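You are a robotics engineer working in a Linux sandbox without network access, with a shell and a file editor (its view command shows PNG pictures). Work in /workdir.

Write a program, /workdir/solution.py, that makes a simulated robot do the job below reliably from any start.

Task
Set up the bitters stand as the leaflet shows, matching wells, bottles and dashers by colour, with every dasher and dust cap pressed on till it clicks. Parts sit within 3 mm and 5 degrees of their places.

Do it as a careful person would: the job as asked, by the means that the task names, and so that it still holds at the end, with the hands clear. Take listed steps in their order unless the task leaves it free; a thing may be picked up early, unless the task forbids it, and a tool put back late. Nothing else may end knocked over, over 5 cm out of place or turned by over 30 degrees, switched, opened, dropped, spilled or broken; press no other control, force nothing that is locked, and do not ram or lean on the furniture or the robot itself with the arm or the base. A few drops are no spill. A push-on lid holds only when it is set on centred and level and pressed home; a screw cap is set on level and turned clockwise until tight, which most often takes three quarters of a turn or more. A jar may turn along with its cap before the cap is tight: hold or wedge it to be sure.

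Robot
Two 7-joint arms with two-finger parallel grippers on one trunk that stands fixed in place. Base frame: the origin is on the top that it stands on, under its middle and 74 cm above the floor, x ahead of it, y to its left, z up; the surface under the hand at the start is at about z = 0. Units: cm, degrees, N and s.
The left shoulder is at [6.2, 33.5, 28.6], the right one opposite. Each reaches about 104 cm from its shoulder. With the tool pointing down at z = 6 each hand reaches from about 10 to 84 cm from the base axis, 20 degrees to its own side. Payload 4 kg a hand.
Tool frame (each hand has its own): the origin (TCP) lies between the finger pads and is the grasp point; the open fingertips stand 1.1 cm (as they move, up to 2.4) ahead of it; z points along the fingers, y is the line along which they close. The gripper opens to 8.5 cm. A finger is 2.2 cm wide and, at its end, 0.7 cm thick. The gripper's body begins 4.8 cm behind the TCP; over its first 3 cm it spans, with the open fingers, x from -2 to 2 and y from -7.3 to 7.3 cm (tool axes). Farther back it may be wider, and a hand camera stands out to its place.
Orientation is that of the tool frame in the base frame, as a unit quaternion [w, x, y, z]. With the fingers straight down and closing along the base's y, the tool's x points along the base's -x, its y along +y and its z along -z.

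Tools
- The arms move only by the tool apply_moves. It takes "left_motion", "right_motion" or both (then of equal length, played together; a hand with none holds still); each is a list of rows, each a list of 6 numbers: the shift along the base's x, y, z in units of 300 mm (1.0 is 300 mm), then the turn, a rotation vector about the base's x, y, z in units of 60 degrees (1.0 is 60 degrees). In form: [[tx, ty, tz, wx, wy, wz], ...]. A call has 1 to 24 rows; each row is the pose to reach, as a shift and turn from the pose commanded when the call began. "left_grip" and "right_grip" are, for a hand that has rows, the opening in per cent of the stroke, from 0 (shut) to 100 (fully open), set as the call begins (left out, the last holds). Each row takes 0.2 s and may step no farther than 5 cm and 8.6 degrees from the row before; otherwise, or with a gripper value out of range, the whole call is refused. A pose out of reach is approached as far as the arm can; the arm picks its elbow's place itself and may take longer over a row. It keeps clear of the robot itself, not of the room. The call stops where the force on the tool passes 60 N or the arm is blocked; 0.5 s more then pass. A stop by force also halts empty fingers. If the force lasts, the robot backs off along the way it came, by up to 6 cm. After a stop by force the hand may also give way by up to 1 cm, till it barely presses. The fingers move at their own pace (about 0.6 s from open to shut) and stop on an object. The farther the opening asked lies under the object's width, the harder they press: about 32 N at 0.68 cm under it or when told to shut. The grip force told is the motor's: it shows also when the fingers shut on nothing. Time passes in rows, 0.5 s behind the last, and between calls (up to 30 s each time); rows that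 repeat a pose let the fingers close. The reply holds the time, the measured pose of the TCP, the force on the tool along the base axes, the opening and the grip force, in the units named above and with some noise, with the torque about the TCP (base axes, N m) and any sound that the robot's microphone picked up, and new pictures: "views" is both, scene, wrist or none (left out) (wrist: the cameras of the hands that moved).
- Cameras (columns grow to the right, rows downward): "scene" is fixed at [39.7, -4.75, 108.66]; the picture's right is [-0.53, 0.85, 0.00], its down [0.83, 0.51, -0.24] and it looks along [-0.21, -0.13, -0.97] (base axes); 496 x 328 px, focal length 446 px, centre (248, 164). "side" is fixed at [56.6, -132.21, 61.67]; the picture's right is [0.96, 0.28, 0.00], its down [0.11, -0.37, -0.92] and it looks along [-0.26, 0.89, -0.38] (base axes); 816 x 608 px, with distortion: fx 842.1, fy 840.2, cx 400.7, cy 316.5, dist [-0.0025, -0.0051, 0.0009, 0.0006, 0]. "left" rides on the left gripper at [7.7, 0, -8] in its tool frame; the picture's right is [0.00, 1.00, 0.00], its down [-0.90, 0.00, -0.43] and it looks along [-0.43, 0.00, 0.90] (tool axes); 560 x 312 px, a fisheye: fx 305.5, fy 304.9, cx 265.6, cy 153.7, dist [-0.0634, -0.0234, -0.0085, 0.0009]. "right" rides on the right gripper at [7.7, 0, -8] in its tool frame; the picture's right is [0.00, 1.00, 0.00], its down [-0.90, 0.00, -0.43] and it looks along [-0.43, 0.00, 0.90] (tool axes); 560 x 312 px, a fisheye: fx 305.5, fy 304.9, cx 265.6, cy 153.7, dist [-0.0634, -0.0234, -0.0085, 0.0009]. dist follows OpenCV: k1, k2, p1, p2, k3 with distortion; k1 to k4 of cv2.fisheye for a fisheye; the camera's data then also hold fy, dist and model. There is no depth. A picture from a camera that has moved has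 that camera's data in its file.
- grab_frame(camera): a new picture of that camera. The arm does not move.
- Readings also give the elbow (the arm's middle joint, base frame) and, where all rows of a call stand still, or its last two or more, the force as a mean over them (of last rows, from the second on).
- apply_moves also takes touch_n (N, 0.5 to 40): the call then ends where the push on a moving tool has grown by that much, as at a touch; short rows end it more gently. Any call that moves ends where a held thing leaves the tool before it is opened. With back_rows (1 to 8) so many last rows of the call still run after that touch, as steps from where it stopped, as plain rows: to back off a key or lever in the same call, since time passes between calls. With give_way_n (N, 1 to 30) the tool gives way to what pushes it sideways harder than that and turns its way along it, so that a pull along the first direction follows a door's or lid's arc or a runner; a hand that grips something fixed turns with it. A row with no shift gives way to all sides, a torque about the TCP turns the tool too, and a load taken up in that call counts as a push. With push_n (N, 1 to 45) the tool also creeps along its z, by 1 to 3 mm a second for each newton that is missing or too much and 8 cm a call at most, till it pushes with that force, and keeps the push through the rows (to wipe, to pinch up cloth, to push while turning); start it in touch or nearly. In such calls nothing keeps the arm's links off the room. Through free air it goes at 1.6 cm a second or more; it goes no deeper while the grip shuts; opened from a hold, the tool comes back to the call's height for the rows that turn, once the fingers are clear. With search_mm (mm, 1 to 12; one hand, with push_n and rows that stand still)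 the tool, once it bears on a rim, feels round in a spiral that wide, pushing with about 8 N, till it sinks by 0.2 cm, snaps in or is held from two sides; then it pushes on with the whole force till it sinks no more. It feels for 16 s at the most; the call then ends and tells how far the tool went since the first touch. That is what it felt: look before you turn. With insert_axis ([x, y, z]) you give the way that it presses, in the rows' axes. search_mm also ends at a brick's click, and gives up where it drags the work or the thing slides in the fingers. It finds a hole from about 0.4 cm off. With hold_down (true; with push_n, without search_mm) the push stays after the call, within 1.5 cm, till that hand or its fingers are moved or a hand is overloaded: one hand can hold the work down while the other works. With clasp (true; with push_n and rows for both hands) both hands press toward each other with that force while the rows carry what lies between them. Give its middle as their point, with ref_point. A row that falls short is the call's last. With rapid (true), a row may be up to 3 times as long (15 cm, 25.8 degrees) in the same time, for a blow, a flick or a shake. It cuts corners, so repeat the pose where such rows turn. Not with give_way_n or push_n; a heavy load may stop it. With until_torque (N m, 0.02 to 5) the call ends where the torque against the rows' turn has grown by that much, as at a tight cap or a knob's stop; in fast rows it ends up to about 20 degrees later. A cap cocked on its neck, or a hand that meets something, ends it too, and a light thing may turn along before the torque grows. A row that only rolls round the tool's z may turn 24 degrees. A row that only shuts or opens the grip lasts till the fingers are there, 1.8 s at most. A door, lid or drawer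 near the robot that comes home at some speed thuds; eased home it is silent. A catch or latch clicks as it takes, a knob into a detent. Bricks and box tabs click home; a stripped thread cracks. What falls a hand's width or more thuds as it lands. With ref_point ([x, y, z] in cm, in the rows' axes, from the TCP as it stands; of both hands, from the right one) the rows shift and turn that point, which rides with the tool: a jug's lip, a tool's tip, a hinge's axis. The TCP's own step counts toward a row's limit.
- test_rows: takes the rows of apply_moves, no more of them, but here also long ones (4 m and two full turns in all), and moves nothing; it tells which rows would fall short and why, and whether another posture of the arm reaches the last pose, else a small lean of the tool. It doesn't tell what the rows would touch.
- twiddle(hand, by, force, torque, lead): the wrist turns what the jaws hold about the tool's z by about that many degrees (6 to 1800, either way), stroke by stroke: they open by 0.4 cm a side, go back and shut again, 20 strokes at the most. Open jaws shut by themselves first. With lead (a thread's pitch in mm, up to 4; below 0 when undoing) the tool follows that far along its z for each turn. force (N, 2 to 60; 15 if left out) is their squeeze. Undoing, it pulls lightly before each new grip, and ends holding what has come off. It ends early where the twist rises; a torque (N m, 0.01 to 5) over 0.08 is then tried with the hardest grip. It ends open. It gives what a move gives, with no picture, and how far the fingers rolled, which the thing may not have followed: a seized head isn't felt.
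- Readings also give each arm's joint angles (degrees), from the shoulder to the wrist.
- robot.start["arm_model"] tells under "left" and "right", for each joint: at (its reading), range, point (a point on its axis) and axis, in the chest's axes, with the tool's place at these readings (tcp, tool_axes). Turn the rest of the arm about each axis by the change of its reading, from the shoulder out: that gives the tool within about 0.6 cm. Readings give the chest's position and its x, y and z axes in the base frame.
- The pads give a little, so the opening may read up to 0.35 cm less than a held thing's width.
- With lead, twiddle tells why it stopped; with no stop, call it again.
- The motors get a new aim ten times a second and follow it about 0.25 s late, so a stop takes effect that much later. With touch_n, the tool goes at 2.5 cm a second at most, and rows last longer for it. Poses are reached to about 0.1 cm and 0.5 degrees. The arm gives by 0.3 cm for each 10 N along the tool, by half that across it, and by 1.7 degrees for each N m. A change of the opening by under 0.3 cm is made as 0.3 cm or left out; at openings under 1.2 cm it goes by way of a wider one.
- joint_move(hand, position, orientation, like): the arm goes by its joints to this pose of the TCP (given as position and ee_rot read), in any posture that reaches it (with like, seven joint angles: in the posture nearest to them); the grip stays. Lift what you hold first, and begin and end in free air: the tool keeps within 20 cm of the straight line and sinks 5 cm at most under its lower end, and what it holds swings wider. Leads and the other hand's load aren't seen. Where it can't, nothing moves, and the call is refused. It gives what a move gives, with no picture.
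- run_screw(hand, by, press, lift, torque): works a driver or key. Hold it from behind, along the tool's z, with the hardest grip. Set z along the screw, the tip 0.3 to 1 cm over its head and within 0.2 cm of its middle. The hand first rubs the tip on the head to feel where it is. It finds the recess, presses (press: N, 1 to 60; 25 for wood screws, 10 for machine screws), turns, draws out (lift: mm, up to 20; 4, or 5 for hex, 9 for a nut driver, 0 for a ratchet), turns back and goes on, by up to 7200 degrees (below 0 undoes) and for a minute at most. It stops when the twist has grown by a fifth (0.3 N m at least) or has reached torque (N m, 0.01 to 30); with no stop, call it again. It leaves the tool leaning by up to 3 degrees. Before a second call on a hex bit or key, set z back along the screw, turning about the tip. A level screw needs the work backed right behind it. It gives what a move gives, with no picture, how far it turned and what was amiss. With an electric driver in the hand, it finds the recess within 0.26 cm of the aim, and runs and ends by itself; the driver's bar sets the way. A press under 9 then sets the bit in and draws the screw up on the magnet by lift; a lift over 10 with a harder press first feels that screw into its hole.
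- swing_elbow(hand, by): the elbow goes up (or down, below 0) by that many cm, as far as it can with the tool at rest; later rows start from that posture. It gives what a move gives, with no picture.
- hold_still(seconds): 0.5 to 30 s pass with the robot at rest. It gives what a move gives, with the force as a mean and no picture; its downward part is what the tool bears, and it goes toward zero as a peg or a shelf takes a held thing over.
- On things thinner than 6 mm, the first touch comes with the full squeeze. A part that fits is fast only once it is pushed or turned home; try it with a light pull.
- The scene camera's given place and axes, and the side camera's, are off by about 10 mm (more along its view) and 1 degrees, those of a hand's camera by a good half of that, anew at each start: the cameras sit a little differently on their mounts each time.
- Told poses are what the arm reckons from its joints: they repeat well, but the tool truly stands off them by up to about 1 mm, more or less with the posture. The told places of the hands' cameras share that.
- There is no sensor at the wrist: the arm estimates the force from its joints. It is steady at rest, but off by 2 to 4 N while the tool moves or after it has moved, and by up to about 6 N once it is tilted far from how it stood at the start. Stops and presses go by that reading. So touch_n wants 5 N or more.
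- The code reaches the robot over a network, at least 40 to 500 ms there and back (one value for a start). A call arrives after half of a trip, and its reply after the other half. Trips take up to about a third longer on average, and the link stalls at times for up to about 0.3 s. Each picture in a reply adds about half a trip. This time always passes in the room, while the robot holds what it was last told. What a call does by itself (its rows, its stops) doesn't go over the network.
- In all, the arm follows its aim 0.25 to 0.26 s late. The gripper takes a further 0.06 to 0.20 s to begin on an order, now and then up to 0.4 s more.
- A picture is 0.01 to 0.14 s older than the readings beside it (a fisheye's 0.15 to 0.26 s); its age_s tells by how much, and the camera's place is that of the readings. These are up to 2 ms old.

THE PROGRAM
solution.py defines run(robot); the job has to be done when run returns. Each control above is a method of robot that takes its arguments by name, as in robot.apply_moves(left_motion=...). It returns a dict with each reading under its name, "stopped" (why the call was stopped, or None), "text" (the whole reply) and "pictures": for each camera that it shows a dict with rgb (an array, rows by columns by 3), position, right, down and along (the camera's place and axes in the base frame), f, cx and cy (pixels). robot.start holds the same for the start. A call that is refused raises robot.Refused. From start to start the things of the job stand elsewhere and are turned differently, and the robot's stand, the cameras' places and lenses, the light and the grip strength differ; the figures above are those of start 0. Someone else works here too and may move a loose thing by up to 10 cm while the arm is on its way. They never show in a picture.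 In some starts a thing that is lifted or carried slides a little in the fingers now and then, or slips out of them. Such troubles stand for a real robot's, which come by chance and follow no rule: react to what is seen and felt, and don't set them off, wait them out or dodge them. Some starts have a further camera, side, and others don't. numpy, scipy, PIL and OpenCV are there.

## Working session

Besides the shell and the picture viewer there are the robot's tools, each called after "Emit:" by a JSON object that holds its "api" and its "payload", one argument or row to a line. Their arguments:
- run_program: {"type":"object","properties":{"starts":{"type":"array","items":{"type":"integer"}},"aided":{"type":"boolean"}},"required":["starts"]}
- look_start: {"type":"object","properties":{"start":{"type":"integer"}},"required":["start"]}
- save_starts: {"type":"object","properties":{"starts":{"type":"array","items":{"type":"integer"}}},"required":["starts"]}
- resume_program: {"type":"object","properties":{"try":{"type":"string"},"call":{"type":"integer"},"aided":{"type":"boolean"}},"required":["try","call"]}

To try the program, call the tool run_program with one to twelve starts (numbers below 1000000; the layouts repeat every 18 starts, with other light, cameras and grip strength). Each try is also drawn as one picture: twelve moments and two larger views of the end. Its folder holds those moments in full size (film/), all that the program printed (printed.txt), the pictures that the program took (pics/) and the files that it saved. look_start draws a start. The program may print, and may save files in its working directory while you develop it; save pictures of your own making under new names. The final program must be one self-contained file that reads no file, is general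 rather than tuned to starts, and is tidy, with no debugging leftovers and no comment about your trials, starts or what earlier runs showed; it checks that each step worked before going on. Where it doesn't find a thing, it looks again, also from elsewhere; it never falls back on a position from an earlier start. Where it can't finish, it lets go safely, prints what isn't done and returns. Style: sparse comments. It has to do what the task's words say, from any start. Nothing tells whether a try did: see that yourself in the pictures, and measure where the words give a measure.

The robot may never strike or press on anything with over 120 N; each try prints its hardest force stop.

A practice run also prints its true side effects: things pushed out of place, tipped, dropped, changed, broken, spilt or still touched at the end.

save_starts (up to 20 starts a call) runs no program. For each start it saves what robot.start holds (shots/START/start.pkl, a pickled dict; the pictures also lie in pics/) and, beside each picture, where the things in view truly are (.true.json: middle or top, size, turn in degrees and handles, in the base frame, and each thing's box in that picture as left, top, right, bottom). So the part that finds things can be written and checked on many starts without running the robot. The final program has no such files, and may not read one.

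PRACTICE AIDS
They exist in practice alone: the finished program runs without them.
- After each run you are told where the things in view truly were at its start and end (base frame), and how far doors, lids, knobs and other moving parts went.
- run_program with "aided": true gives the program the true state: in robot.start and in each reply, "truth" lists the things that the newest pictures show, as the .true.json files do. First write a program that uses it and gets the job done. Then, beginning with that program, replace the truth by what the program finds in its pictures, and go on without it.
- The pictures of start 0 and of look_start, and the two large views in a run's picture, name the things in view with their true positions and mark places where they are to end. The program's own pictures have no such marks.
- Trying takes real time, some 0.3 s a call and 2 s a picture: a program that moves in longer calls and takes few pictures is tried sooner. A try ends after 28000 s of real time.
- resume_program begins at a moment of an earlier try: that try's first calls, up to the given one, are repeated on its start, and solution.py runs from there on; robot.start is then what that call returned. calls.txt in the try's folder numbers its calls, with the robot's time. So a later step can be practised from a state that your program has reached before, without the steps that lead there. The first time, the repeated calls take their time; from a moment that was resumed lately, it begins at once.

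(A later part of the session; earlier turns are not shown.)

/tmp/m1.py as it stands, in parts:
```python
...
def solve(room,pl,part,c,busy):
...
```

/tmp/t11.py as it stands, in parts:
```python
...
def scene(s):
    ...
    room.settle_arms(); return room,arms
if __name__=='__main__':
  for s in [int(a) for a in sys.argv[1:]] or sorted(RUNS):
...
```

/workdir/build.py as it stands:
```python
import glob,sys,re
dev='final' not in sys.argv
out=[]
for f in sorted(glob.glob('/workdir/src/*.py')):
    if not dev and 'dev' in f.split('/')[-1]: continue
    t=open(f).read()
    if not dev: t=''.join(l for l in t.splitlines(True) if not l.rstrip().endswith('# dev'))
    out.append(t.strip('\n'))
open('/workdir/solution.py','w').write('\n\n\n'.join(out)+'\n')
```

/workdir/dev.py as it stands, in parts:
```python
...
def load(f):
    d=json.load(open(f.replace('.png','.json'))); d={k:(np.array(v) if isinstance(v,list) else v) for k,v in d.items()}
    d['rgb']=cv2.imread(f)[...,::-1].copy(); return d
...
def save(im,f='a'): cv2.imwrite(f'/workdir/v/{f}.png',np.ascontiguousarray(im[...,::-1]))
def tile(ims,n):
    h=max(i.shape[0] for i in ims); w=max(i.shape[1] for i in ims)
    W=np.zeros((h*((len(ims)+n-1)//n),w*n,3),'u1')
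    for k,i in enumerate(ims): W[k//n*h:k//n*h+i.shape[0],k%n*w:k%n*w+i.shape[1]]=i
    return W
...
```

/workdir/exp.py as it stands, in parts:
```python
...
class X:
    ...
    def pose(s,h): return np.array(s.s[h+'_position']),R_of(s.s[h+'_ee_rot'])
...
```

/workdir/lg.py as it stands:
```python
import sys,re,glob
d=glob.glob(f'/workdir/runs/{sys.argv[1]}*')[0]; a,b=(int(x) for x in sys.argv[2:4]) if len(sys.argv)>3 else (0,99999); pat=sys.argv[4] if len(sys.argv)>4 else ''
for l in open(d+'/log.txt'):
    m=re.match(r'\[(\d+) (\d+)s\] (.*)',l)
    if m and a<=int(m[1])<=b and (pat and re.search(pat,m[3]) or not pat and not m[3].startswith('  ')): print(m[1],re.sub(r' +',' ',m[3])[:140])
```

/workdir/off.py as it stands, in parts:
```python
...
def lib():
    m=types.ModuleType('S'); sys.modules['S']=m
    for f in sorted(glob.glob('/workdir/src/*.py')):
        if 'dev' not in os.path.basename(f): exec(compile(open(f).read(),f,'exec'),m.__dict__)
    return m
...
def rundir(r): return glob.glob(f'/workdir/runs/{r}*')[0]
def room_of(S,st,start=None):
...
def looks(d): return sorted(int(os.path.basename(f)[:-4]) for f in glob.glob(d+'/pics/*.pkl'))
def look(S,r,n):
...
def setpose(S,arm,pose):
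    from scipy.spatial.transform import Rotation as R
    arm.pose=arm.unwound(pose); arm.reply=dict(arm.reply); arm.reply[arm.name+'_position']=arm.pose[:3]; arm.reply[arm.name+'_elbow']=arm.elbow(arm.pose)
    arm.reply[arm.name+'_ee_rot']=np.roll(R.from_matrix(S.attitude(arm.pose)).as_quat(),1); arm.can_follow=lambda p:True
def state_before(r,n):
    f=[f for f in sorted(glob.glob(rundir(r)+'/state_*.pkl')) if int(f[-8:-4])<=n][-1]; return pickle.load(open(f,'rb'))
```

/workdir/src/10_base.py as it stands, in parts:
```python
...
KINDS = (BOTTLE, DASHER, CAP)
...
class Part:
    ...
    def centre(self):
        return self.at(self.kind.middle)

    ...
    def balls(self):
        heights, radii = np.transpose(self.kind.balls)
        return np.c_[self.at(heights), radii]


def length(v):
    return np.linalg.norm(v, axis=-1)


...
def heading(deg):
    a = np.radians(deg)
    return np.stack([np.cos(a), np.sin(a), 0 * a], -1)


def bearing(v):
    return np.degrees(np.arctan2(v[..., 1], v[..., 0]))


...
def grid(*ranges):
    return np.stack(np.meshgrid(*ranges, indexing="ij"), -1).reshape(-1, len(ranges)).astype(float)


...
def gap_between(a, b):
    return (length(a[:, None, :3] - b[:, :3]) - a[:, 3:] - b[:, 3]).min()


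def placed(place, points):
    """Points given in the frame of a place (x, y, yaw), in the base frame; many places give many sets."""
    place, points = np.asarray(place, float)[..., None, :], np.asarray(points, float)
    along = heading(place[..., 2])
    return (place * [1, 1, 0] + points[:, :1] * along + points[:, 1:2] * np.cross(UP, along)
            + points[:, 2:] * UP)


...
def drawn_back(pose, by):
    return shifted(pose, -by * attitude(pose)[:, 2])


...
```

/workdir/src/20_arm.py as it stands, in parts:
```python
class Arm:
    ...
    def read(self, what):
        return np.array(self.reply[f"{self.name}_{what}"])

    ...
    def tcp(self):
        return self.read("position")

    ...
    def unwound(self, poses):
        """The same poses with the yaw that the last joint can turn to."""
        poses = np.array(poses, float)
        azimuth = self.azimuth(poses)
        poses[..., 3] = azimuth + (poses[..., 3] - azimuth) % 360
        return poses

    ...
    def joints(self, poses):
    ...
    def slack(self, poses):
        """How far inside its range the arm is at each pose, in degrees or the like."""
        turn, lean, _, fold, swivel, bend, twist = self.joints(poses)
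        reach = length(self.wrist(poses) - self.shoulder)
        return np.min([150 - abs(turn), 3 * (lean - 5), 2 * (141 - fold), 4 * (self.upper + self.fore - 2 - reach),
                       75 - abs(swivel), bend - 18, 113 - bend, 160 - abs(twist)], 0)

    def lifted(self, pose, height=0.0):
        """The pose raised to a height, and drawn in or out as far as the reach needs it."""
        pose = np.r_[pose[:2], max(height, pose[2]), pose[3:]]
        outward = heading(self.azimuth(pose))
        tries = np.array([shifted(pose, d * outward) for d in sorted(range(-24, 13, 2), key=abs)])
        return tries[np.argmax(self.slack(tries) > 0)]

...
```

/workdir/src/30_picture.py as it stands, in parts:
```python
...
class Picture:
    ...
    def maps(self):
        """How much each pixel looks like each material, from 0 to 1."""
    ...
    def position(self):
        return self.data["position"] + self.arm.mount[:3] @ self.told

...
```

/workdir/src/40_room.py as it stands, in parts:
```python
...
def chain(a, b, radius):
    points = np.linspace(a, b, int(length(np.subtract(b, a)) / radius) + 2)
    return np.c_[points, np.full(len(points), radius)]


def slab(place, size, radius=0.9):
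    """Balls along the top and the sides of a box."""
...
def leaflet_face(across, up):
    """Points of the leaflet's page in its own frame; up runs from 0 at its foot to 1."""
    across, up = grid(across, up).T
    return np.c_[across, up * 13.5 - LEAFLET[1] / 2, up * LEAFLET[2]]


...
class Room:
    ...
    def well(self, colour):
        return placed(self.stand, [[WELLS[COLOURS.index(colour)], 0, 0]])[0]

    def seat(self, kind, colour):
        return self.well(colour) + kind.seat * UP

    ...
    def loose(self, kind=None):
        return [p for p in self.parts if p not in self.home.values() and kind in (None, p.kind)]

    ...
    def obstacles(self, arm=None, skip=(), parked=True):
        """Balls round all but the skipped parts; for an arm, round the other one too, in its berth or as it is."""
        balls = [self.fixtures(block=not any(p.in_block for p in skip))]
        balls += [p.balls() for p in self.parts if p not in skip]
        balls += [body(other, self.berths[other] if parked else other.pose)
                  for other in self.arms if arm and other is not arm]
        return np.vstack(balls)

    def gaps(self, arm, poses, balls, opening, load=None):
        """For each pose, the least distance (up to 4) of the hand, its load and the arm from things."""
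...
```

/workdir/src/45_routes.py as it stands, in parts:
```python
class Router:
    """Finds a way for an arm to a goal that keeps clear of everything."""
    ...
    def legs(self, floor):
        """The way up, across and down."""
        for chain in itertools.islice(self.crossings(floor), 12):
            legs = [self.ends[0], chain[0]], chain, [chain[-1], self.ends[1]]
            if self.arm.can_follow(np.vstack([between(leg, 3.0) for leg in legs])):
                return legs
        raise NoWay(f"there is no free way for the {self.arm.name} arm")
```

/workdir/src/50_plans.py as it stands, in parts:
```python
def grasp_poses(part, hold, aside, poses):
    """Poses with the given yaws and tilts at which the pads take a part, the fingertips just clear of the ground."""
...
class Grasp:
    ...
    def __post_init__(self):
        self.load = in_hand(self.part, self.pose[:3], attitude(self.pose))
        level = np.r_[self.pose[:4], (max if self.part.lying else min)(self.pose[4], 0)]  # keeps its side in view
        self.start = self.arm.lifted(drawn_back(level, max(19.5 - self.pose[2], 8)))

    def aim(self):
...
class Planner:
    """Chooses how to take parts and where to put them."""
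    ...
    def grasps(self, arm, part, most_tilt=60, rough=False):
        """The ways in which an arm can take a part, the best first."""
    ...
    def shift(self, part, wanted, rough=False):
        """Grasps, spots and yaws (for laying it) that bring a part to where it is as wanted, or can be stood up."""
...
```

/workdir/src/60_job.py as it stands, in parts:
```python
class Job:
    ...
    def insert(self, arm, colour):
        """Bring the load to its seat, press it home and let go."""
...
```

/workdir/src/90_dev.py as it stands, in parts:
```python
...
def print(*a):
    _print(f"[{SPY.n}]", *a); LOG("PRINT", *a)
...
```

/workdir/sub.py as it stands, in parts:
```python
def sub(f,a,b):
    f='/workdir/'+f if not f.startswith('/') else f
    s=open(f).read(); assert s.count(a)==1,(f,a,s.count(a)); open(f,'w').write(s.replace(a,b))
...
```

View /workdir/runs/042_start158/film.png

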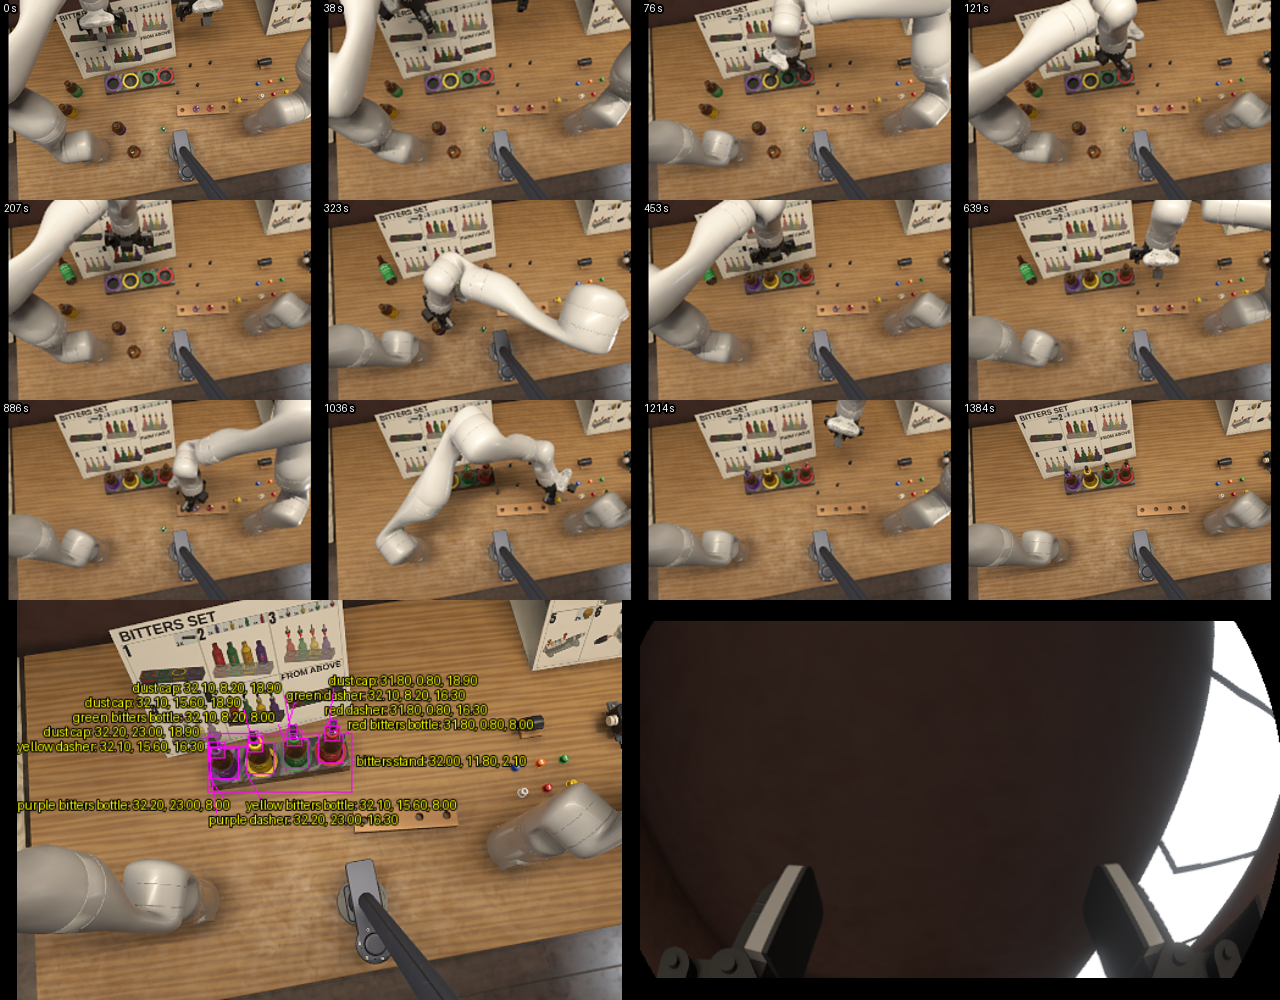

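```bash
cd /workdir && cat > /tmp/h6.py <<'E'
from off import *
S=lib()
r='042_start158'
for n in (241,311,338,378):
    st=state_before(r,n); room,arms=room_of(S,st); part=[p for p in room.loose() if p.kind is S.BOTTLE][0]
    for a in arms: setpose(S,a,room.berths[a])
    pl=S.Planner(room)
    def cnt(): 
        g=[x for a in arms for x in pl.grasps(a,part)]; return len(g), [(x.arm.name,x.hold,x.pose[3:].round(),round(x.merit,1)) for x in sorted(g,key=lambda x:-x.merit)[:2]]
    near=lambda b: (round(float(S.gap_between(part.balls(),b)),1) if len(b) else None)
    print(n,st['n'],'clutter',len(room.clutter),near(room.clutter),'tall',len(room.tall),near(room.tall),'leaflet',room.leaflet,'wall',room.wall,cnt())
    c,t=room.clutter,room.tall
    room.clutter=c[:0]; print('   no clutter',cnt()); room.clutter=c; room.tall=t[:0]; print('   no tall',cnt()); room.tall=t
    k=S.length(c[:,:2]-part.centre[:2])<14; print('   ',c[k&(c[:,2]==1),:2].astype(int).tolist()[:30])
k=S.length(t[:,:2]-part.centre[:2])<25; print(t[k,:3].round().astype(int).tolist()[:30])
E
./py /tmp/h6.py
```

```text
241 241 clutter 224 7.0 tall 344 18.1 leaflet [ 48.9  16.5 274.8] wall (array([1.  , 0.07, 0.  ]), np.float64(69.5191303418594)) (0, [])
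   no clutter (0, [])
   no tall (0, [])
    []
311 311 clutter 222 7.7 tall 344 18.0 leaflet [ 48.9  16.5 274.8] wall (array([1.  , 0.07, 0.  ]), np.float64(69.5191303418594)) (0, [])
   no clutter (0, [])
   no tall (0, [])
    []
338 338 clutter 360 7.4 tall 344 17.9 leaflet [ 48.9  16.5 274.8] wall (array([1.  , 0.07, 0.  ]), np.float64(69.5191303418594)) (0, [])
   no clutter (0, [])
   no tall (0, [])
    []
378 378 clutter 76 76.9 tall 344 17.9 leaflet [ 48.9  16.5 274.8] wall (array([1.  , 0.07, 0.  ]), np.float64(69.5191303418594)) (1, [('left', 12.3, array([202., -15.]), np.float64(-0.7))])
   no clutter (1, [('left', 12.3, array([202., -15.]), np.float64(-0.7))])
   no tall (1, [('left', 12.3, array([202., -15.]), np.float64(-0.7))])
    []
[]
```

```bash
cd /workdir && cat > /tmp/h7.py <<'E'
from off import *
S=lib()
r='042_start158'
st=state_before(r,311); room,arms=room_of(S,st); part=[p for p in room.loose() if p.kind is S.BOTTLE][0]
for a in arms: setpose(S,a,room.berths[a])
print(part.foot,part.axis,part.centre)
for arm in arms:
  turns=S.grid([0],[0],[0],np.array([0,180])+S.bearing(part.axis),np.arange(-60,61,15))
  for hold in (4.4,12.3):
    poses,raised=S.grasp_poses(part,hold,0,turns); poses=arm.unwound(poses); balls=room.obstacles(arm,[part])
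    for p,ra in zip(poses,raised):
        if abs(p[4])>45: continue
        g=S.Grasp(arm,part,hold,0,False,p)
        path=np.vstack([[S.drawn_back(p,by) for by in (0,1.5,3)],np.linspace(S.drawn_back(p,6),g.start,4)])
        if arm.name=='left' or arm.slack(p)>0: print(arm.name,hold,p[3:].round(),round(ra,2),'slack',arm.slack(path).round()[[0,3,6]],'gap',room.gaps(arm,path,balls,g.load.width+.7).round(1)[[0,3,6]],arm.joints(p).round()[[1,3,5,6]])
E
./py /tmp/h7.py
```

```text
[36.6  40.36  2.37] [0.93 0.36 0.  ] [40.7  41.95  2.37]
left 4.4 [ 21. -45.] 0.0 slack [-91. -81. -12.] gap [-1.3 -3.   2.5] [ 71. 165.  99. -17.]
left 4.4 [ 21. -30.] 0.0 slack [-95. -90. -12.] gap [-1.3  0.5  2.4] [ 40. 153.  43.  -5.]
left 4.4 [ 21. -15.] 0.0 slack [-79. -10. -12.] gap [-1.3 -0.5  2.2] [ 32. 138.   6.  17.]
left 4.4 [21.  0.] 0.0 slack [-12. -12. -12.] gap [-1.3 -1.3  2. ] [ 34. 123.  23. 172.]
left 4.4 [21. 15.] 0.0 slack [-16. -15. -15.] gap [-1.3 -1.3 -0.7] [ 41. 108.  46. 176.]
left 4.4 [21. 30.] 0.0 slack [-17. -16. -16.] gap [ 0.4  0.8 -3.9] [ 51.  92.  67. 177.]
left 4.4 [21. 45.] 0.0 slack [-17. -17. -16.] gap [ -2.6  -6.6 -13.6] [ 62.  76.  87. 177.]
left 4.4 [201. -45.] 0.0 slack [26. 15. 31.] gap [-2.6 -6.6  1.5] [62. 76. 87. -3.]
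left 4.4 [201. -30.] 0.0 slack [46. 36. 30.] gap [0.4 0.8 1.6] [51. 92. 67. -3.]
left 4.4 [201. -15.] 0.0 slack [28. 38. 29.] gap [-1.3 -1.3  1.8] [ 41. 108.  46.  -4.]
left 4.4 [201.   0.] 0.0 slack [ 5. 16. 29.] gap [-1.3 -1.3  2. ] [ 34. 123.  23.  -8.]
left 4.4 [201.  15.] 0.0 slack [-79. -10.   4.] gap [-1.3 -0.5  1.8] [  32.  138.    6. -163.]
left 4.4 [201.  30.] 0.0 slack [-95. -90. -36.] gap [-1.3  0.5  4. ] [ 40. 153.  43. 175.]
left 4.4 [201.  45.] 0.0 slack [-91. -81. -78.] gap [-1.3 -3.  -3.5] [ 71. 165.  99. 163.]
left 12.3 [ 21. -45.] 0.0 slack [-95. -93. -14.] gap [-1.3 -1.3 -0.2] [ 53. 150.  68.  -5.]
left 12.3 [ 21. -30.] 0.0 slack [-94. -89. -14.] gap [-0.8 -1.3 -0.2] [ 39. 139.  27.   1.]
left 12.3 [ 21. -15.] 0.0 slack [-12.  -4. -14.] gap [ 0.7 -1.3 -0.2] [ 36. 124.   6. 152.]
left 12.3 [21.  0.] 0.0 slack [-14. -14. -14.] gap [ 0.8  0.3 -0.2] [ 40. 108.  32. 174.]
left 12.3 [21. 15.] 0.0 slack [-16. -16. -16.] gap [1.1 1.8 0.2] [ 48.  91.  56. 176.]
left 12.3 [21. 30.] 0.0 slack [-17. -16. -16.] gap [ -3.7  -6.5 -11.4] [ 58.  73.  79. 177.]
left 12.3 [21. 45.] 0.0 slack [-17. -16. -28.] gap [-10.1 -14.2 -21.2] [ 71.  52. 102. 177.]
left 12.3 [201. -45.] 0.0 slack [11. -3. 41.] gap [-10.1 -14.2  -0.2] [ 71.  52. 102.  -3.]
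left 12.3 [201. -30.] 0.0 slack [34. 24. 40.] gap [-3.7 -6.5 -0.2] [58. 73. 79. -3.]
left 12.3 [201. -15.] 0.0 slack [38. 47. 40.] gap [ 2.2  2.5 -0.2] [48. 91. 56. -4.]
left 12.3 [201.   0.] 0.0 slack [14. 23. 40.] gap [ 0.8  0.3 -0.2] [ 40. 108.  32.  -6.]
left 12.3 [201.  15.] 0.0 slack [-12.  -3.  15.] gap [ 0.7 -1.3  0.6] [ 36. 124.   6. -28.]
left 12.3 [201.  30.] 0.0 slack [-94. -89. -10.] gap [-0.8 -1.3  3. ] [  39.  139.   27. -179.]
left 12.3 [201.  45.] 0.0 slack [-95. -93. -82.] gap [-1.3 -1.3  2.1] [ 53. 150.  68. 175.]
right 4.4 [381. -45.] 0.0 slack [11. 20.  6.] gap [-1.3 -5.   2.3] [75. 42. 49. 91.]
right 4.4 [201.  45.] 0.0 slack [11. 20. 22.] gap [-1.3 -5.  -8. ] [ 75.  42.  49. -89.]
```

```bash
cd /workdir && cat /tmp/m1.py; grep -h -B3 "slipped out" runs/0[34]*/log.txt | grep -c "Setback"
```

```text
# Monte Carlo: parts moved or dropped to random places; can the planner cope?
import sys; sys.path.insert(0,'/tmp')
from t11 import *
rng=np.random.default_rng(int(sys.argv[2])); mode=sys.argv[1]
def solve(room,pl,part,c,busy):
    seat=room.seat(part.kind,c); under=room.stack(c); out=[]
    for _ in range(4):
        if pl.fittings(part,seat,under,busy): return out
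        w=next(pl.shift(part,lambda p:pl.fittings(p,seat,under,busy)),None)
        if w is None: return out+['STUCK' if any(pl.grasps(a,part) for a in room.arms) else 'NOGRASP']
        gr,spot,yaw=w; out.append(f'[{gr.arm.name[0]}{gr.pose[4]:.0f}{"E" if gr.load.endwise else ""} {"lie" if yaw else "up"}]'); pl.tried.append(gr)
        if yaw is None: part.foot,part.axis=spot,S.UP
        else:
            pose=S.set_poses(gr.load,spot,yaw,True)[0]; ax=S.attitude(pose); part.foot,part.axis=pose[:3]+ax@gr.load.foot,ax@gr.load.axis
    return out+['LOOP']
for s in map(int,sys.argv[3:]):
    room,arms=scene(s); busy=arms[1]; t0=time.time(); n=0; res=[]; bad=[]
    for a in arms: setpose(S,a,room.berths[a])
    table=S.spatial.KDTree(room.bare[:,:2])
    for kind in S.KINDS:
        for c in S.COLOURS:
            part=[p for p in room.loose(kind) if p.colour in (c,'black')][0]; f0,a0=part.foot.copy(),part.axis.copy()
            for k in range(2):
              for _ in range(50):
                if mode=='move':
                    part.foot=f0+rng.uniform(6,10)*S.heading(rng.uniform(0,360)); part.axis=a0
                    if part.upright: part.foot[2]=0
                else:
                    t=rng.uniform(); part.axis=S.heading(rng.uniform(0,360)); part.foot=(t*f0+(1-t)*room.well(c))*[1,1,0]+rng.normal(0,6,3)*[1,1,0]+kind.radius*S.UP-kind.middle*part.axis
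                if S.gap_between(part.balls(),room.obstacles(skip=[part]))>(.5 if mode=='move' else -.2) and table.query(part.centre[:2])[0]<7 and not (abs((part.centre-room.leaflet*[1,1,0])@S.heading(room.leaflet[2]))<22 and (part.centre-room.leaflet*[1,1,0])@S.heading(room.leaflet[2]+90)>-10): break
              else: continue
              desc=f'{part.kind.name[:3]} {part.centre[:2].round(0)} {"lying %.0f"%S.bearing(part.axis) if part.lying else ""} gap {S.gap_between(part.balls(),room.obstacles(skip=[part])):.1f}'
              keep=(part.foot.copy(),part.axis.copy())
              o=solve(room,S.Planner(room),part,c,busy); n+=1; res.append(len(o))
              if o and o[-1] in('STUCK','NOGRASP','LOOP'):
                  bad.append(desc+' '+' '.join(o)); part.foot,part.axis=keep
                  pickle.dump((s,[(p.kind.name,p.colour,p.foot,p.axis,next((cc for (kk,cc),q in room.home.items() if q is p),None),p is part) for p in room.parts],c),open(f'/tmp/mc/{mode}_{s}_{n}.pkl','wb')); bad[-1]=f'#{n} '+bad[-1]
            part.foot,part.axis=room.seat(kind,c),S.UP; room.home[kind,c]=part
    print(s,'t%.0f'%(time.time()-t0),n,np.bincount(res),*('\n     '+b for b in bad),flush=True)
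49
```

```bash
cd /workdir && cat > /tmp/m5.py <<'E'
# Monte Carlo: a part falls near where it stood; cases are stored so that versions can be compared
import sys; sys.path.insert(0,'/tmp')
from t11 import *
src=open('/tmp/m1.py').read(); exec(src[src.index('def solve'):src.index('for s in map')])
def cases(s,seed,per):
    rng=np.random.default_rng(seed+s); room,arms=scene(s)
    for a in arms: setpose(S,a,room.berths[a])
    table=S.spatial.KDTree(room.bare[:,:2])
    for kind in S.KINDS:
        for c in S.COLOURS:
            part=[p for p in room.loose(kind) if p.colour in (c,'black')][0]; f0=part.centre.copy()
            for k in range(per[S.KINDS.index(kind)]):
                for _ in range(50):
                    t=rng.uniform()**3; part.axis=S.heading(rng.uniform(0,360)); part.foot=((1-t)*f0+t*room.well(c))*[1,1,0]+rng.normal(0,7,3)*[1,1,0]+kind.radius*S.UP-kind.middle*part.axis
                    if S.gap_between(part.balls(),room.obstacles(skip=[part]))>-.2 and table.query(part.centre[:2])[0]<7 and not (abs((part.centre-room.leaflet*[1,1,0])@S.heading(room.leaflet[2]))<22 and (part.centre-room.leaflet*[1,1,0])@S.heading(room.leaflet[2]+90)>-10): break
                else: continue
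                yield f'{s}.{kind.name[:3]}.{c}.{k}',room,arms,part,c
            part.foot,part.axis=room.seat(kind,c),S.UP; room.home[kind,c]=part
def near(room,part):
    B=part.balls(); G={'stand':S.slab(room.stand,S.STAND),'mast':S.MAST,'clutter':room.clutter,'tall':room.tall,'column':np.vstack([S.chain(a.shoulder*[1,1,0],a.shoulder,5.5) for a in room.arms]),
      'leaflet':np.c_[S.placed(room.leaflet,S.leaflet_face(np.linspace(-20.5,20.5,22),np.linspace(.02,.98,16))),np.full(352,1.3)]}
    if room.block is not None: G['block']=S.slab(room.block,S.BLOCK)
    L=[p.balls() for p in room.loose() if p is not part]
    if L: G['loose']=np.vstack(L)
    return ' '.join(f'{k} {g:.1f}' for k,b in G.items() if len(b) and (g:=S.gap_between(B,b))<7)
def full(room,arms,part,c):
    o=solve(room,S.Planner(room),part,c,arms[1])
    if o and o[-1] in('STUCK','NOGRASP','LOOP'):
        return o
if __name__=='__main__':
  only=set(open(sys.argv[1]).read().split()) if sys.argv[1]!='-' else None
  for s in map(int,sys.argv[2:]):
    if only and not any(o.startswith(f'{s}.') for o in only): continue
    n=0; t0=time.time()
    for name,room,arms,part,c in cases(s,0,(3,1,1)):
        if only and name not in only: continue
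        keep=part.foot.copy(),part.axis.copy(); parts=room.parts; n+=1
        o=full(room,arms,part,c); part.foot,part.axis=keep
        if o:
            room.parts=[p for p in parts if p is part or p in room.home.values() or p.kind is not part.kind and S.length(p.centre-part.centre)>12]
            o=full(room,arms,part,c); part.foot,part.axis=keep
            if o: print('BAD',name,part.centre[:2].round(),round(S.bearing(part.axis)),near(room,part),*o,flush=True)
            room.parts=parts
    print('n',s,n,'t%.0f'%(time.time()-t0),flush=True)
E
(timeout 560 ./py /tmp/m5.py - 18 19 20 21 22 23 24 25 26 > /tmp/o1 2>&1 & timeout 560 ./py /tmp/m5.py - 27 28 29 30 31 32 33 34 35 > /tmp/o2 2>&1; wait); cat /tmp/o1 /tmp/o2 | grep -v '^n' | cut -c1-150; cat /tmp/o1 /tmp/o2 | grep '^n' | tr '\n' ' '
```

```text
BAD 19.dus.red.0 [45. 12.] -84 stand 4.5 leaflet 1.6 NOGRASP
BAD 20.bot.green.0 [33.  9.] -81 stand 0.3 NOGRASP
BAD 23.bot.yellow.0 [18. 38.] -92 column 3.6 NOGRASP
BAD 27.dus.purple.0 [46. -2.] -2 stand -0.1 leaflet 2.3 NOGRASP
BAD 31.bot.yellow.2 [ 8. 26.] -172 column 0.1 NOGRASP
n 18 20 t128 n 19 20 t107 n 20 20 t100 n 21 20 t91 n 22 20 t103 n 27 20 t91 n 28 20 t99 n 29 20 t86 n 30 20 t101 n 31 20 t94 
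```

```bash
cd /workdir && cat > /tmp/e3.py <<'E'
import sys; sys.path.insert(0,'/workdir')
from sub import sub
sub('src/50_plans.py','''        self.start = self.arm.lifted(drawn_back(level, max(19.5 - self.pose[2], 8)))
''','''        high = self.arm.lifted(drawn_back(level, max(19.5 - self.pose[2], 8)))
        self.start = drawn_back(self.pose, 8) if self.rough else high
''')
E
python3 /tmp/e3.py; cat > /tmp/h8.py <<'E'
from off import *
S=lib()
r='042_start158'
for n in (241,311,338):
    st=state_before(r,n); room,arms=room_of(S,st); part=[p for p in room.loose() if p.kind is S.BOTTLE][0]
    for a in arms: setpose(S,a,room.berths[a])
    pl=S.Planner(room)
    w=next(pl.shift(part,bool),None)
    if w:
        g=w[0]; print(n,g.arm.name,g.hold,g.pose.round(1),g.merit,g.rough,w[1:]); t0=time.time()
        try: print([len(l) for l in S.Router(room,g.arm,g.start,g.opening).legs(19)],time.time()-t0)
        except S.NoWay as e: print(e)
    else: print(n,None)
E
./py /tmp/h8.py; cat /tmp/o1 /tmp/o2 | grep BAD | cut -d' ' -f2 > /tmp/bad.txt; timeout 500 ./py /tmp/m5.py /tmp/bad.txt 19 20 23 27 31
```

```text
241 left 12.3 [ 48.3  44.9   3.4 201.1 -15. ] 2.8644797492081837 True (array([26., 37.,  0.]), np.float64(210.0))
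[2, 13, 2] 0.16551780700683594
311 left 12.3 [ 48.3  44.9   3.4 201.2 -15. ] 2.8645033402985858 True (array([26., 37.,  0.]), np.float64(210.0))
[2, 13, 2] 0.11323261260986328
338 left 12.3 [ 48.4  45.    3.4 201.6 -15. ] 2.8649223020268435 True (array([26., 37.,  0.]), np.float64(210.0))
[2, 13, 2] 0.12103915214538574
BAD 19.dus.red.0 [45. 12.] -84 stand 4.5 leaflet 1.6 NOGRASP
n 19 1 t23
BAD 20.bot.green.0 [33.  9.] -81 stand 0.3 NOGRASP
n 20 1 t5
n 23 1 t5
BAD 27.dus.purple.0 [46. -2.] -2 stand -0.1 leaflet 2.3 NOGRASP
n 27 1 t25
n 31 1 t9
```

```bash
cd /workdir && cat scen/rough.py scen/topple.py
```

```text
_shift, _grasps, _seen, _rng = Planner.shift, Planner.grasps, set(), np.random.default_rng(int(time.time()))
def grasps(pl, arm, part, most_tilt=60, rough=False):
    G = _grasps(pl, arm, part, most_tilt, rough)
    if rough:
        G = [g for g in G if g.merit > 2 and abs(g.pose[4]) <= 30]
        G = [G[i] for i in _rng.permutation(len(G))[:4]]
    return G
def shift(pl, part, wanted, rough=False):
    if part.lying and id(part) not in _seen and len(_seen) < 5:
        _seen.add(id(part))
        for w in _shift(pl, part, wanted, True):
            g = w[0]; print("ROUGH", part, "tilt", g.pose[4], "aside", g.aside, "skew", round(np.degrees(np.arcsin(.999 * g.load.axis[1]))), "open", round(g.opening, 1))
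            yield w
    yield from _shift(pl, part, wanted, rough)
Planner.shift, Planner.grasps = shift, grasps
DROP = {"n": 0}
_step2 = Job.step
class Enough(Exception): pass
def step2(job, kind):
    if kind is not BOTTLE: raise Enough()
    room = job.room
    if "rng" not in DROP: DROP["rng"] = np.random.default_rng(int(SPY.start["pictures"]["left"]["rgb"].sum()))
    rng = DROP["rng"]
    if (len(room.home), DROP["n"]) in ((0, 0), (2, 1)):
        DROP["n"] += 1
        ways = [g for p in room.loose(BOTTLE) if (g := job.fittings(p, p.colour))]
        arm = job.pick(ways[int(rng.integers(len(ways)))])
        spots = list(itertools.islice(job.planner.free_spots(arm.tcp), 4))
        for i in rng.permutation(len(spots)):
            poses = job.planner.placing(arm, arm.load, spots[i])[0]
            poses = poses + [0, 0, 1.5, 0, 40]
            poses = poses[arm.slack(poses) > 0]
            poses = poses[room.gaps(arm, poses, room.obstacles(arm), 4, arm.load) > 0.5] if len(poses) else poses
            if len(poses):
                job.travel(arm, poses[int(rng.integers(len(poses)))], floor=0); break
        print("INJECT", arm.load, arm.carried().foot.round(1))
        arm.load = None
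        arm.send(np.array([arm.pose] * 6), grip=5, pressing=True)
        raise Trouble("toppled")
    _step2(job, kind)
Job.step = step2
```

```bash
cd /workdir && (cat scen/rough.py; sed -e 's/if kind is not BOTTLE: raise Enough()/if kind is CAP: raise Enough()/' -e 's/in ((0, 0), (2, 1))/in ((1, 0),)/' scen/topple.py) > src/95_dev_scenario.py && python3 build.py
```

```text
(no output)
```

Emit:
{"api": "run_program", "payload": {
  "starts": [111,115,116,120,125]
}}

```text
start 111: the program ran to its end; ended at 1091 s after 578 calls; force stops 0; side effects: none; picture: runs/043_start111/film.png
truly, at the start (base frame, cm): bitters stand middle [32.0, -3.2, 2.1], turned -88.0 degrees; red bitters bottle middle [12.8, 13.1, 6.8], turned 125.0 degrees; green bitters bottle middle [26.7, 33.0, 6.8], turned 97.0 degrees; yellow bitters bottle middle [8.5, 24.3, 6.8], turned -171.0 degrees; purple bitters bottle middle [39.3, 19.9, 6.8], turned -46.0 degrees; red dasher middle [29.1, -22.8, 3.0], turned -155.0 degrees; dust cap middle [41.7, -18.9, 1.1], turned 123.0 degrees; green dasher middle [21.3, -9.8, 3.0], turned 75.0 degrees; dust cap middle [39.3, -36.8, 1.1], turned -154.0 degrees; yellow dasher middle [30.4, -34.9, 1.3], turned -91.0 degrees; dust cap middle [51.2, -22.6, 1.1], turned -123.0 degrees; purple dasher middle [16.1, -18.4, 3.0], turned 147.0 degrees; dust cap middle [37.4, -27.3, 1.1], turned -175.0 degrees; leaflet middle [58.5, 3.0, 13.3], turned -95.0 degrees; nozzle middle [36.3, -58.6, 2.5], turned 172.0 degrees; blue button middle [27.6, -54.0, 0.9], turned -90.0 degrees
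truly, at the end (base frame, cm): bitters stand middle [32.0, -3.2, 2.1], turned -88.0 degrees; red bitters bottle middle [31.6, 7.8, 8.0], turned 125.0 degrees; green bitters bottle middle [31.8, 0.6, 8.0], turned 97.0 degrees; yellow bitters bottle middle [32.3, -6.8, 8.0], turned -81.0 degrees; purple bitters bottle middle [32.4, -14.2, 8.0], turned -62.0 degrees; red dasher middle [31.6, 7.8, 16.3], turned -140.0 degrees; dust cap middle [41.7, -18.9, 1.1], turned 123.0 degrees; green dasher middle [31.8, 0.6, 16.3], turned 74.0 degrees; dust cap middle [39.3, -36.8, 1.1], turned -154.0 degrees; yellow dasher middle [32.3, -6.8, 16.3], turned 20.0 degrees; dust cap middle [51.2, -22.6, 1.1], turned -123.0 degrees; purple dasher middle [32.4, -14.2, 16.3], turned 146.0 degrees; dust cap middle [37.4, -27.3, 1.1], turned -175.0 degrees
[154] INJECT yellow bottle [25.4 -1.3  4.2]
[155] Setback: toppled.
[242] ROUGH yellow bottle tilt -15.0 aside 0 skew 0 open 6.9
[268] ROUGH yellow bottle tilt -15.0 aside 0 skew 0 open 6.9
[292] ROUGH yellow bottle tilt 0.0 aside 0 skew 0 open 6.9
[317] ROUGH yellow bottle tilt -15.0 aside 0 skew 0 open 6.9
[346] ROUGH yellow bottle tilt -30.0 aside 0 skew 0 open 6.9
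[578] Not done: the dust cap for the red well.
[578] Not done: the dust cap for the green well.
[578] Not done: the dust cap for the yellow well.
[578] Not done: the dust cap for the purple well.
[578] CRASH Enough() [('run', 1949), ('run', 1881), ('work', 1852), ('assemble', 1839), ('step2', 1974)]
[578] end: home 8, sim 1091s real 1262s cpu 138s

start 115: the program ran to its end; ended at 1062 s after 611 calls; force stops 0; side effects: none; picture: runs/043_start115/film.png
truly, at the start (base frame, cm): bitters stand middle [31.6, -3.4, 2.1], turned -94.0 degrees; red bitters bottle middle [8.6, 9.1, 6.8], turned -8.0 degrees; green bitters bottle middle [31.4, 35.1, 6.8], turned -18.0 degrees; yellow bitters bottle middle [20.6, 30.7, 6.8], turned 70.0 degrees; purple bitters bottle middle [27.2, 19.2, 6.8], turned 111.0 degrees; red dasher middle [22.3, -19.9, 3.6], turned 90.0 degrees; dust cap middle [38.9, -14.1, 1.1], turned -127.0 degrees; green dasher middle [15.9, -8.5, 3.0], turned 96.0 degrees; dust cap middle [28.6, -24.4, 1.1], turned -123.0 degrees; yellow dasher middle [13.8, -28.1, 1.3], turned -97.0 degrees; dust cap middle [51.4, -16.2, 1.1], turned 70.0 degrees; purple dasher middle [13.3, -15.4, 3.0], turned -148.0 degrees; dust cap middle [43.6, -19.3, 1.1], turned 83.0 degrees; leaflet middle [49.7, 15.1, 13.3], turned -91.0 degrees; nozzle middle [36.3, -48.6, 2.5], turned 172.0 degrees; nozzle rest middle [36.3, -49.5, 0.7], turned -90.0 degrees
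truly, at the end (base frame, cm): bitters stand middle [31.6, -3.4, 2.1], turned -94.0 degrees; red bitters bottle middle [32.5, 7.7, 8.0], turned -8.0 degrees; green bitters bottle middle [31.9, 0.3, 8.0], turned -17.0 degrees; yellow bitters bottle middle [31.3, -7.1, 8.0], turned -90.0 degrees; purple bitters bottle middle [30.8, -14.5, 8.0], turned 111.0 degrees; red dasher middle [32.5, 7.7, 16.3], turned 90.0 degrees; dust cap middle [38.9, -14.1, 1.1], turned -127.0 degrees; green dasher middle [31.9, 0.3, 16.3], turned 80.0 degrees; dust cap middle [28.6, -24.4, 1.1], turned -123.0 degrees; yellow dasher middle [31.3, -7.1, 16.3], turned -55.0 degrees; dust cap middle [51.4, -16.2, 1.1], turned 70.0 degrees; purple dasher middle [30.8, -14.5, 16.3], turned -149.0 degrees; dust cap middle [43.6, -19.3, 1.1], turned 83.0 degrees
[156] INJECT yellow bottle [11.5 16.2  4.6]
[157] Setback: toppled.
[248] ROUGH yellow bottle tilt 15.0 aside 0 skew 0 open 6.9
[277] ROUGH yellow bottle tilt 0.0 aside 0 skew 0 open 6.9
[301] ROUGH yellow bottle tilt -30.0 aside 0 skew 0 open 6.9
[327] ROUGH yellow bottle tilt 15.0 aside 0 skew 0 open 6.9
[353] ROUGH yellow bottle tilt 0.0 aside 0 skew 0 open 6.9
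[611] Not done: the dust cap for the red well.
[611] Not done: the dust cap for the green well.
[611] Not done: the dust cap for the yellow well.
[611] Not done: the dust cap for the purple well.
[611] CRASH Enough() [('run', 1949), ('run', 1881), ('work', 1852), ('assemble', 1839), ('step2', 1974)]
[611] end: home 8, sim 1062s real 1379s cpu 178s

start 116: the program ran to its end; ended at 992 s after 568 calls; force stops 0; side effects: none; picture: runs/043_start116/film.png
truly, at the start (base frame, cm): bitters stand middle [36.4, -9.4, 2.1], turned -102.0 degrees; red bitters bottle middle [18.0, 12.1, 6.8], turned 101.0 degrees; green bitters bottle middle [33.4, 29.5, 6.8], turned -2.0 degrees; yellow bitters bottle middle [18.2, 35.0, 6.8], turned -16.0 degrees; purple bitters bottle middle [34.4, 17.0, 6.8], turned 136.0 degrees; red dasher middle [18.4, -26.3, 3.0], turned -15.0 degrees; dust cap middle [36.5, -27.6, 1.1], turned -44.0 degrees; green dasher middle [25.0, -3.9, 3.0], turned 141.0 degrees; dust cap middle [37.8, -38.3, 1.1], turned -34.0 degrees; yellow dasher middle [28.3, -46.4, 1.3], turned -163.0 degrees; dust cap middle [42.0, -28.9, 1.1], turned 108.0 degrees; purple dasher middle [22.5, -15.0, 3.0], turned 16.0 degrees; dust cap middle [45.3, -32.9, 1.1], turned -133.0 degrees; leaflet middle [61.3, -7.9, 13.3], turned -92.0 degrees; nozzle middle [36.3, -58.6, 2.5], turned 172.0 degrees; blue button middle [27.6, -54.0, 0.9], turned -90.0 degrees
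truly, at the end (base frame, cm): bitters stand middle [36.4, -9.4, 2.1], turned -102.0 degrees; red bitters bottle middle [38.8, 1.4, 8.0], turned 101.0 degrees; green bitters bottle middle [37.3, -5.8, 8.0], turned -2.0 degrees; yellow bitters bottle middle [35.7, -13.1, 8.0], turned 5.0 degrees; purple bitters bottle middle [33.9, -20.3, 8.0], turned 121.0 degrees; red dasher middle [38.8, 1.4, 16.3], turned 0.0 degrees; dust cap middle [36.5, -27.6, 1.1], turned -44.0 degrees; green dasher middle [37.3, -5.8, 16.3], turned 146.0 degrees; dust cap middle [37.8, -38.3, 1.1], turned -34.0 degrees; yellow dasher middle [35.7, -13.1, 16.3], turned 86.0 degrees; dust cap middle [42.0, -28.9, 1.1], turned 108.0 degrees; purple dasher middle [33.9, -20.3, 16.3], turned 16.0 degrees; dust cap middle [45.3, -32.9, 1.1], turned -133.0 degrees
[156] INJECT yellow bottle [34.2 21.5  4.4]
[157] Setback: toppled.
[242] ROUGH yellow bottle tilt 0.0 aside 0 skew 0 open 6.9
[265] ROUGH yellow bottle tilt -15.0 aside 0 skew 0 open 6.9
[289] ROUGH yellow bottle tilt 15.0 aside 0 skew 0 open 6.9
[319] ROUGH yellow bottle tilt 15.0 aside 0 skew 0 open 6.9
[342] ROUGH yellow bottle tilt 0.0 aside 0 skew 0 open 6.9
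[568] Not done: the dust cap for the red well.
[568] Not done: the dust cap for the green well.
[568] Not done: the dust cap for the yellow well.
[568] Not done: the dust cap for the purple well.
[568] CRASH Enough() [('run', 1949), ('run', 1881), ('work', 1852), ('assemble', 1839), ('step2', 1974)]
[568] end: home 8, sim 992s real 1261s cpu 133s

start 120: the program ran to its end; ended at 1334 s after 792 calls; force stops 0; side effects: none; picture: runs/043_start120/film.png
truly, at the start (base frame, cm): bitters stand middle [36.0, -15.6, 2.1], turned -84.0 degrees; red bitters bottle middle [11.8, 5.8, 6.8], turned -86.0 degrees; green bitters bottle middle [39.8, 22.5, 6.8], turned -61.0 degrees; yellow bitters bottle middle [12.2, 18.0, 6.8], turned 106.0 degrees; purple bitters bottle middle [26.1, 5.0, 6.8], turned 4.0 degrees; red dasher middle [26.3, -32.8, 1.4], turned -92.0 degrees; dust cap middle [32.9, -41.8, 1.1], turned 75.0 degrees; green dasher middle [28.1, -21.2, 1.4], turned -60.0 degrees; dust cap middle [38.8, -39.8, 1.1], turned 58.0 degrees; yellow dasher middle [28.7, -37.6, 3.0], turned 50.0 degrees; dust cap middle [46.2, -44.7, 1.1], turned -178.0 degrees; purple dasher middle [18.6, -29.4, 3.6], turned 85.0 degrees; dust cap middle [27.3, -49.2, 1.1], turned -24.0 degrees; leaflet middle [56.3, -20.4, 13.3], turned -90.0 degrees; nozzle middle [36.3, -68.6, 2.5], turned 172.0 degrees; blue button middle [27.6, -64.0, 0.9], turned -90.0 degrees
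truly, at the end (base frame, cm): bitters stand middle [36.0, -15.6, 2.1], turned -84.0 degrees; red bitters bottle middle [34.8, -4.6, 8.0], turned -86.0 degrees; green bitters bottle middle [35.6, -11.9, 8.0], turned -61.0 degrees; yellow bitters bottle middle [36.4, -19.2, 8.0], turned 107.0 degrees; purple bitters bottle middle [37.1, -26.6, 8.0], turned -167.0 degrees; red dasher middle [34.8, -4.6, 16.3], turned -64.0 degrees; dust cap middle [32.9, -41.8, 1.1], turned 75.0 degrees; green dasher middle [35.6, -11.9, 16.3], turned -78.0 degrees; dust cap middle [38.8, -39.8, 1.1], turned 58.0 degrees; yellow dasher middle [36.4, -19.2, 16.3], turned 66.0 degrees; dust cap middle [46.2, -44.7, 1.1], turned -178.0 degrees; purple dasher middle [37.1, -26.6, 16.3], turned 101.0 degrees; dust cap middle [27.3, -49.2, 1.1], turned -24.0 degrees
[149] INJECT purple bottle [32.  18.5  4.4]
[150] Setback: toppled.
[240] ROUGH purple bottle tilt 0.0 aside 0 skew 0 open 6.9
[264] ROUGH purple bottle tilt 15.0 aside 0 skew 0 open 6.9
[294] ROUGH purple bottle tilt -15.0 aside 0 skew 0 open 6.9
[324] ROUGH purple bottle tilt -15.0 aside 0 skew 0 open 6.9
[341] Setback: the spot for the purple bottle is not free.
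[380] Setback: there is no room for the purple bottle.
[451] ROUGH purple bottle tilt -15.0 aside 0 skew 0 open 6.9
[655] Setback: the red dasher is not between the fingers.
[792] Not done: the dust cap for the red well.
[792] Not done: the dust cap for the green well.
[792] Not done: the dust cap for the yellow well.
[792] Not done: the dust cap for the purple well.
[792] CRASH Enough() [('run', 1949), ('run', 1881), ('work', 1852), ('assemble', 1839), ('step2', 1974)]
[792] end: home 8, sim 1334s real 1641s cpu 215s

start 125: the program ran to its end; ended at 1206 s after 787 calls; force stops 0; side effects: none; picture: runs/043_start125/film.png
truly, at the start (base frame, cm): bitters stand middle [47.4, 5.0, 2.1], turned 4.0 degrees; red bitters bottle middle [27.6, -24.6, 6.8], turned -80.0 degrees; green bitters bottle middle [11.4, 5.1, 6.8], turned 90.0 degrees; yellow bitters bottle middle [6.2, -15.6, 6.8], turned -166.0 degrees; purple bitters bottle middle [25.4, 9.7, 6.8], turned 126.0 degrees; red dasher middle [74.9, -4.7, 3.0], turned -14.0 degrees; dust cap middle [54.2, -2.6, 1.1], turned -120.0 degrees; green dasher middle [50.5, -2.6, 1.3], turned 2.0 degrees; dust cap middle [76.3, 0.5, 1.1], turned 148.0 degrees; yellow dasher middle [68.5, -9.3, 3.6], turned -173.0 degrees; dust cap middle [70.6, -2.9, 1.1], turned -76.0 degrees; purple dasher middle [56.0, -2.9, 1.3], turned -1.0 degrees; dust cap middle [71.8, 9.1, 1.1], turned -129.0 degrees; leaflet middle [46.5, 28.0, 13.3], turned 0.0 degrees; drying block middle [59.9, -10.3, 1.0], turned 7.0 degrees
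truly, at the end (base frame, cm): bitters stand middle [47.4, 5.0, 2.1], turned 4.0 degrees; red bitters bottle middle [36.4, 4.2, 8.0], turned -80.0 degrees; green bitters bottle middle [43.8, 4.7, 8.0], turned 61.0 degrees; yellow bitters bottle middle [51.1, 5.1, 8.0], turned -165.0 degrees; purple bitters bottle middle [58.5, 5.9, 8.0], turned 126.0 degrees; red dasher middle [36.4, 4.2, 16.3], turned -14.0 degrees; dust cap middle [54.8, -1.9, 1.1], turned -94.0 degrees; green dasher middle [43.8, 4.7, 16.3], turned -19.0 degrees; dust cap middle [76.3, 0.5, 1.1], turned 148.0 degrees; yellow dasher middle [51.1, 5.1, 16.3], turned -173.0 degrees; dust cap middle [70.6, -2.9, 1.1], turned -76.0 degrees; purple dasher middle [58.5, 5.9, 16.3], turned -26.0 degrees; dust cap middle [71.8, 9.1, 1.1], turned -129.0 degrees
[158] INJECT green bottle [31.2 -6.1  4.6]
[159] Setback: toppled.
[235] Setback: the yellow bottle slipped out of the fingers.
[293] ROUGH green bottle tilt 15.0 aside 0 skew 0 open 6.9
[326] ROUGH green bottle tilt 0.0 aside 0 skew 0 open 6.9
[358] ROUGH green bottle tilt 0.0 aside 0 skew 0 open 6.9
[381] ROUGH green bottle tilt -30.0 aside 0 skew 0 open 6.9
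[405] ROUGH green bottle tilt 15.0 aside 0 skew 0 open 6.9
[608] Setback: the purple dasher slipped out of the fingers.
[787] Not done: the dust cap for the red well.
[787] Not done: the dust cap for the green well.
[787] Not done: the dust cap for the yellow well.
[787] Not done: the dust cap for the purple well.
[787] CRASH Enough() [('run', 1949), ('run', 1881), ('work', 1852), ('assemble', 1839), ('step2', 1974)]
[787] end: home 8, sim 1206s real 1489s cpu 162s
```

```bash
cd /workdir && rm src/95_dev_scenario.py && python3 build.py; python3 lg.py 043_start120 322 455 'pick|PRINT|shift|grip|load|set down|stock' | cut -c1-140; cat > /tmp/h9.py <<'E'
from off import *
S=lib()
r='043_start120'; ims=[]
for n in [n for n in looks(rundir(r)) if 336<=n<=392][:8]:
    p,room=look(S,r,n); im=np.clip(p.rgb,0,255).astype('u1'); 
    m=(p.maps['brown']<.2); im2=im.copy(); im2[m]=(im2[m]*.6+np.array([0,0,100])).astype('u1')
    im2=cv2.resize(im2,None,fx=.7,fy=.7); cv2.putText(im2,str(n),(2,12),0,.45,(255,255,0),1); ims.append(im2); print(n,p.tcp.round(1),p.position.round(1))
save(tile(ims,3))
E
./py /tmp/h9.py
```

```text
324 PRINT ROUGH purple bottle tilt -15.0 aside 0 skew 0 open 6.9
324 shift purple bottle [35. 10. 0.] 165.0
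329 pick purple bottle right [ 33.8 10.3 3.4 164.8 -15. ] 6.9 5.4
335 grip 4.56 20.6 [ 5.66 -0.01 -0.42]
341 load [-0.01 -0.03 0.02] -0.0 0.57 4.56
341 PRINT Setback: the spot for the purple bottle is not free.
347 load [-0.02 0. -0. ] 0.0 0.47 4.56
351 load [-0. -0.02 -0. ] 0.0 0.39 4.56
355 load [-0.04 0.04 -0.03] 0.0 0.53 4.56
359 load [ 0.07 -0.01 0.04] 0.0 0.54 4.56
364 load [-0.03 -0.02 0.01] 0.0 0.53 4.56
370 load [ 0.05 -0. 0.03] 0.0 0.57 4.56
376 load [-0.06 0.04 -0.03] 0.0 0.55 4.56
380 load [ 0.04 -0.01 0.01] 0.0 0.57 4.56
380 PRINT Setback: there is no room for the purple bottle.
387 load [ 0.02 -0. -0.02] 0.0 0.54 4.56
391 load [-0.01 -0.01 -0.02] 0.0 0.57 4.56
397 load [ 0.01 -0.01 -0.01] 0.0 0.62 4.56
403 load [-0.02 -0.01 -0.04] 0.0 0.51 4.56
407 load [0.04 0.03 0.05] 0.0 0.54 4.56
412 load [-0.09 -0.01 -0.06] 0.0 0.61 4.56
415 set down 0.12459162860767004 1.5
451 stock 12 
451 PRINT ROUGH purple bottle tilt -15.0 aside 0 skew 0 open 6.9
451 shift purple bottle [35. 12. 0.] 180.0
341 [33.9 10.4  6.4] [43.6  8.4 11.8]
347 [33.9 10.4  6.4] [43.6  8.4 11.8]
351 [27.   9.3  6.4] [36.6  7.3 11.8]
355 [41.  11.2  6.4] [50.6  9.3 11.7]
359 [21.   4.3  6.4] [30.6  2.3 11.8]
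364 [30.  16.3  6.4] [39.6 14.3 11.8]
370 [20.  -5.7  6.4] [29.6 -7.6 11.7]
376 [37.  17.3  6.5] [46.6 15.4 11.9]
```

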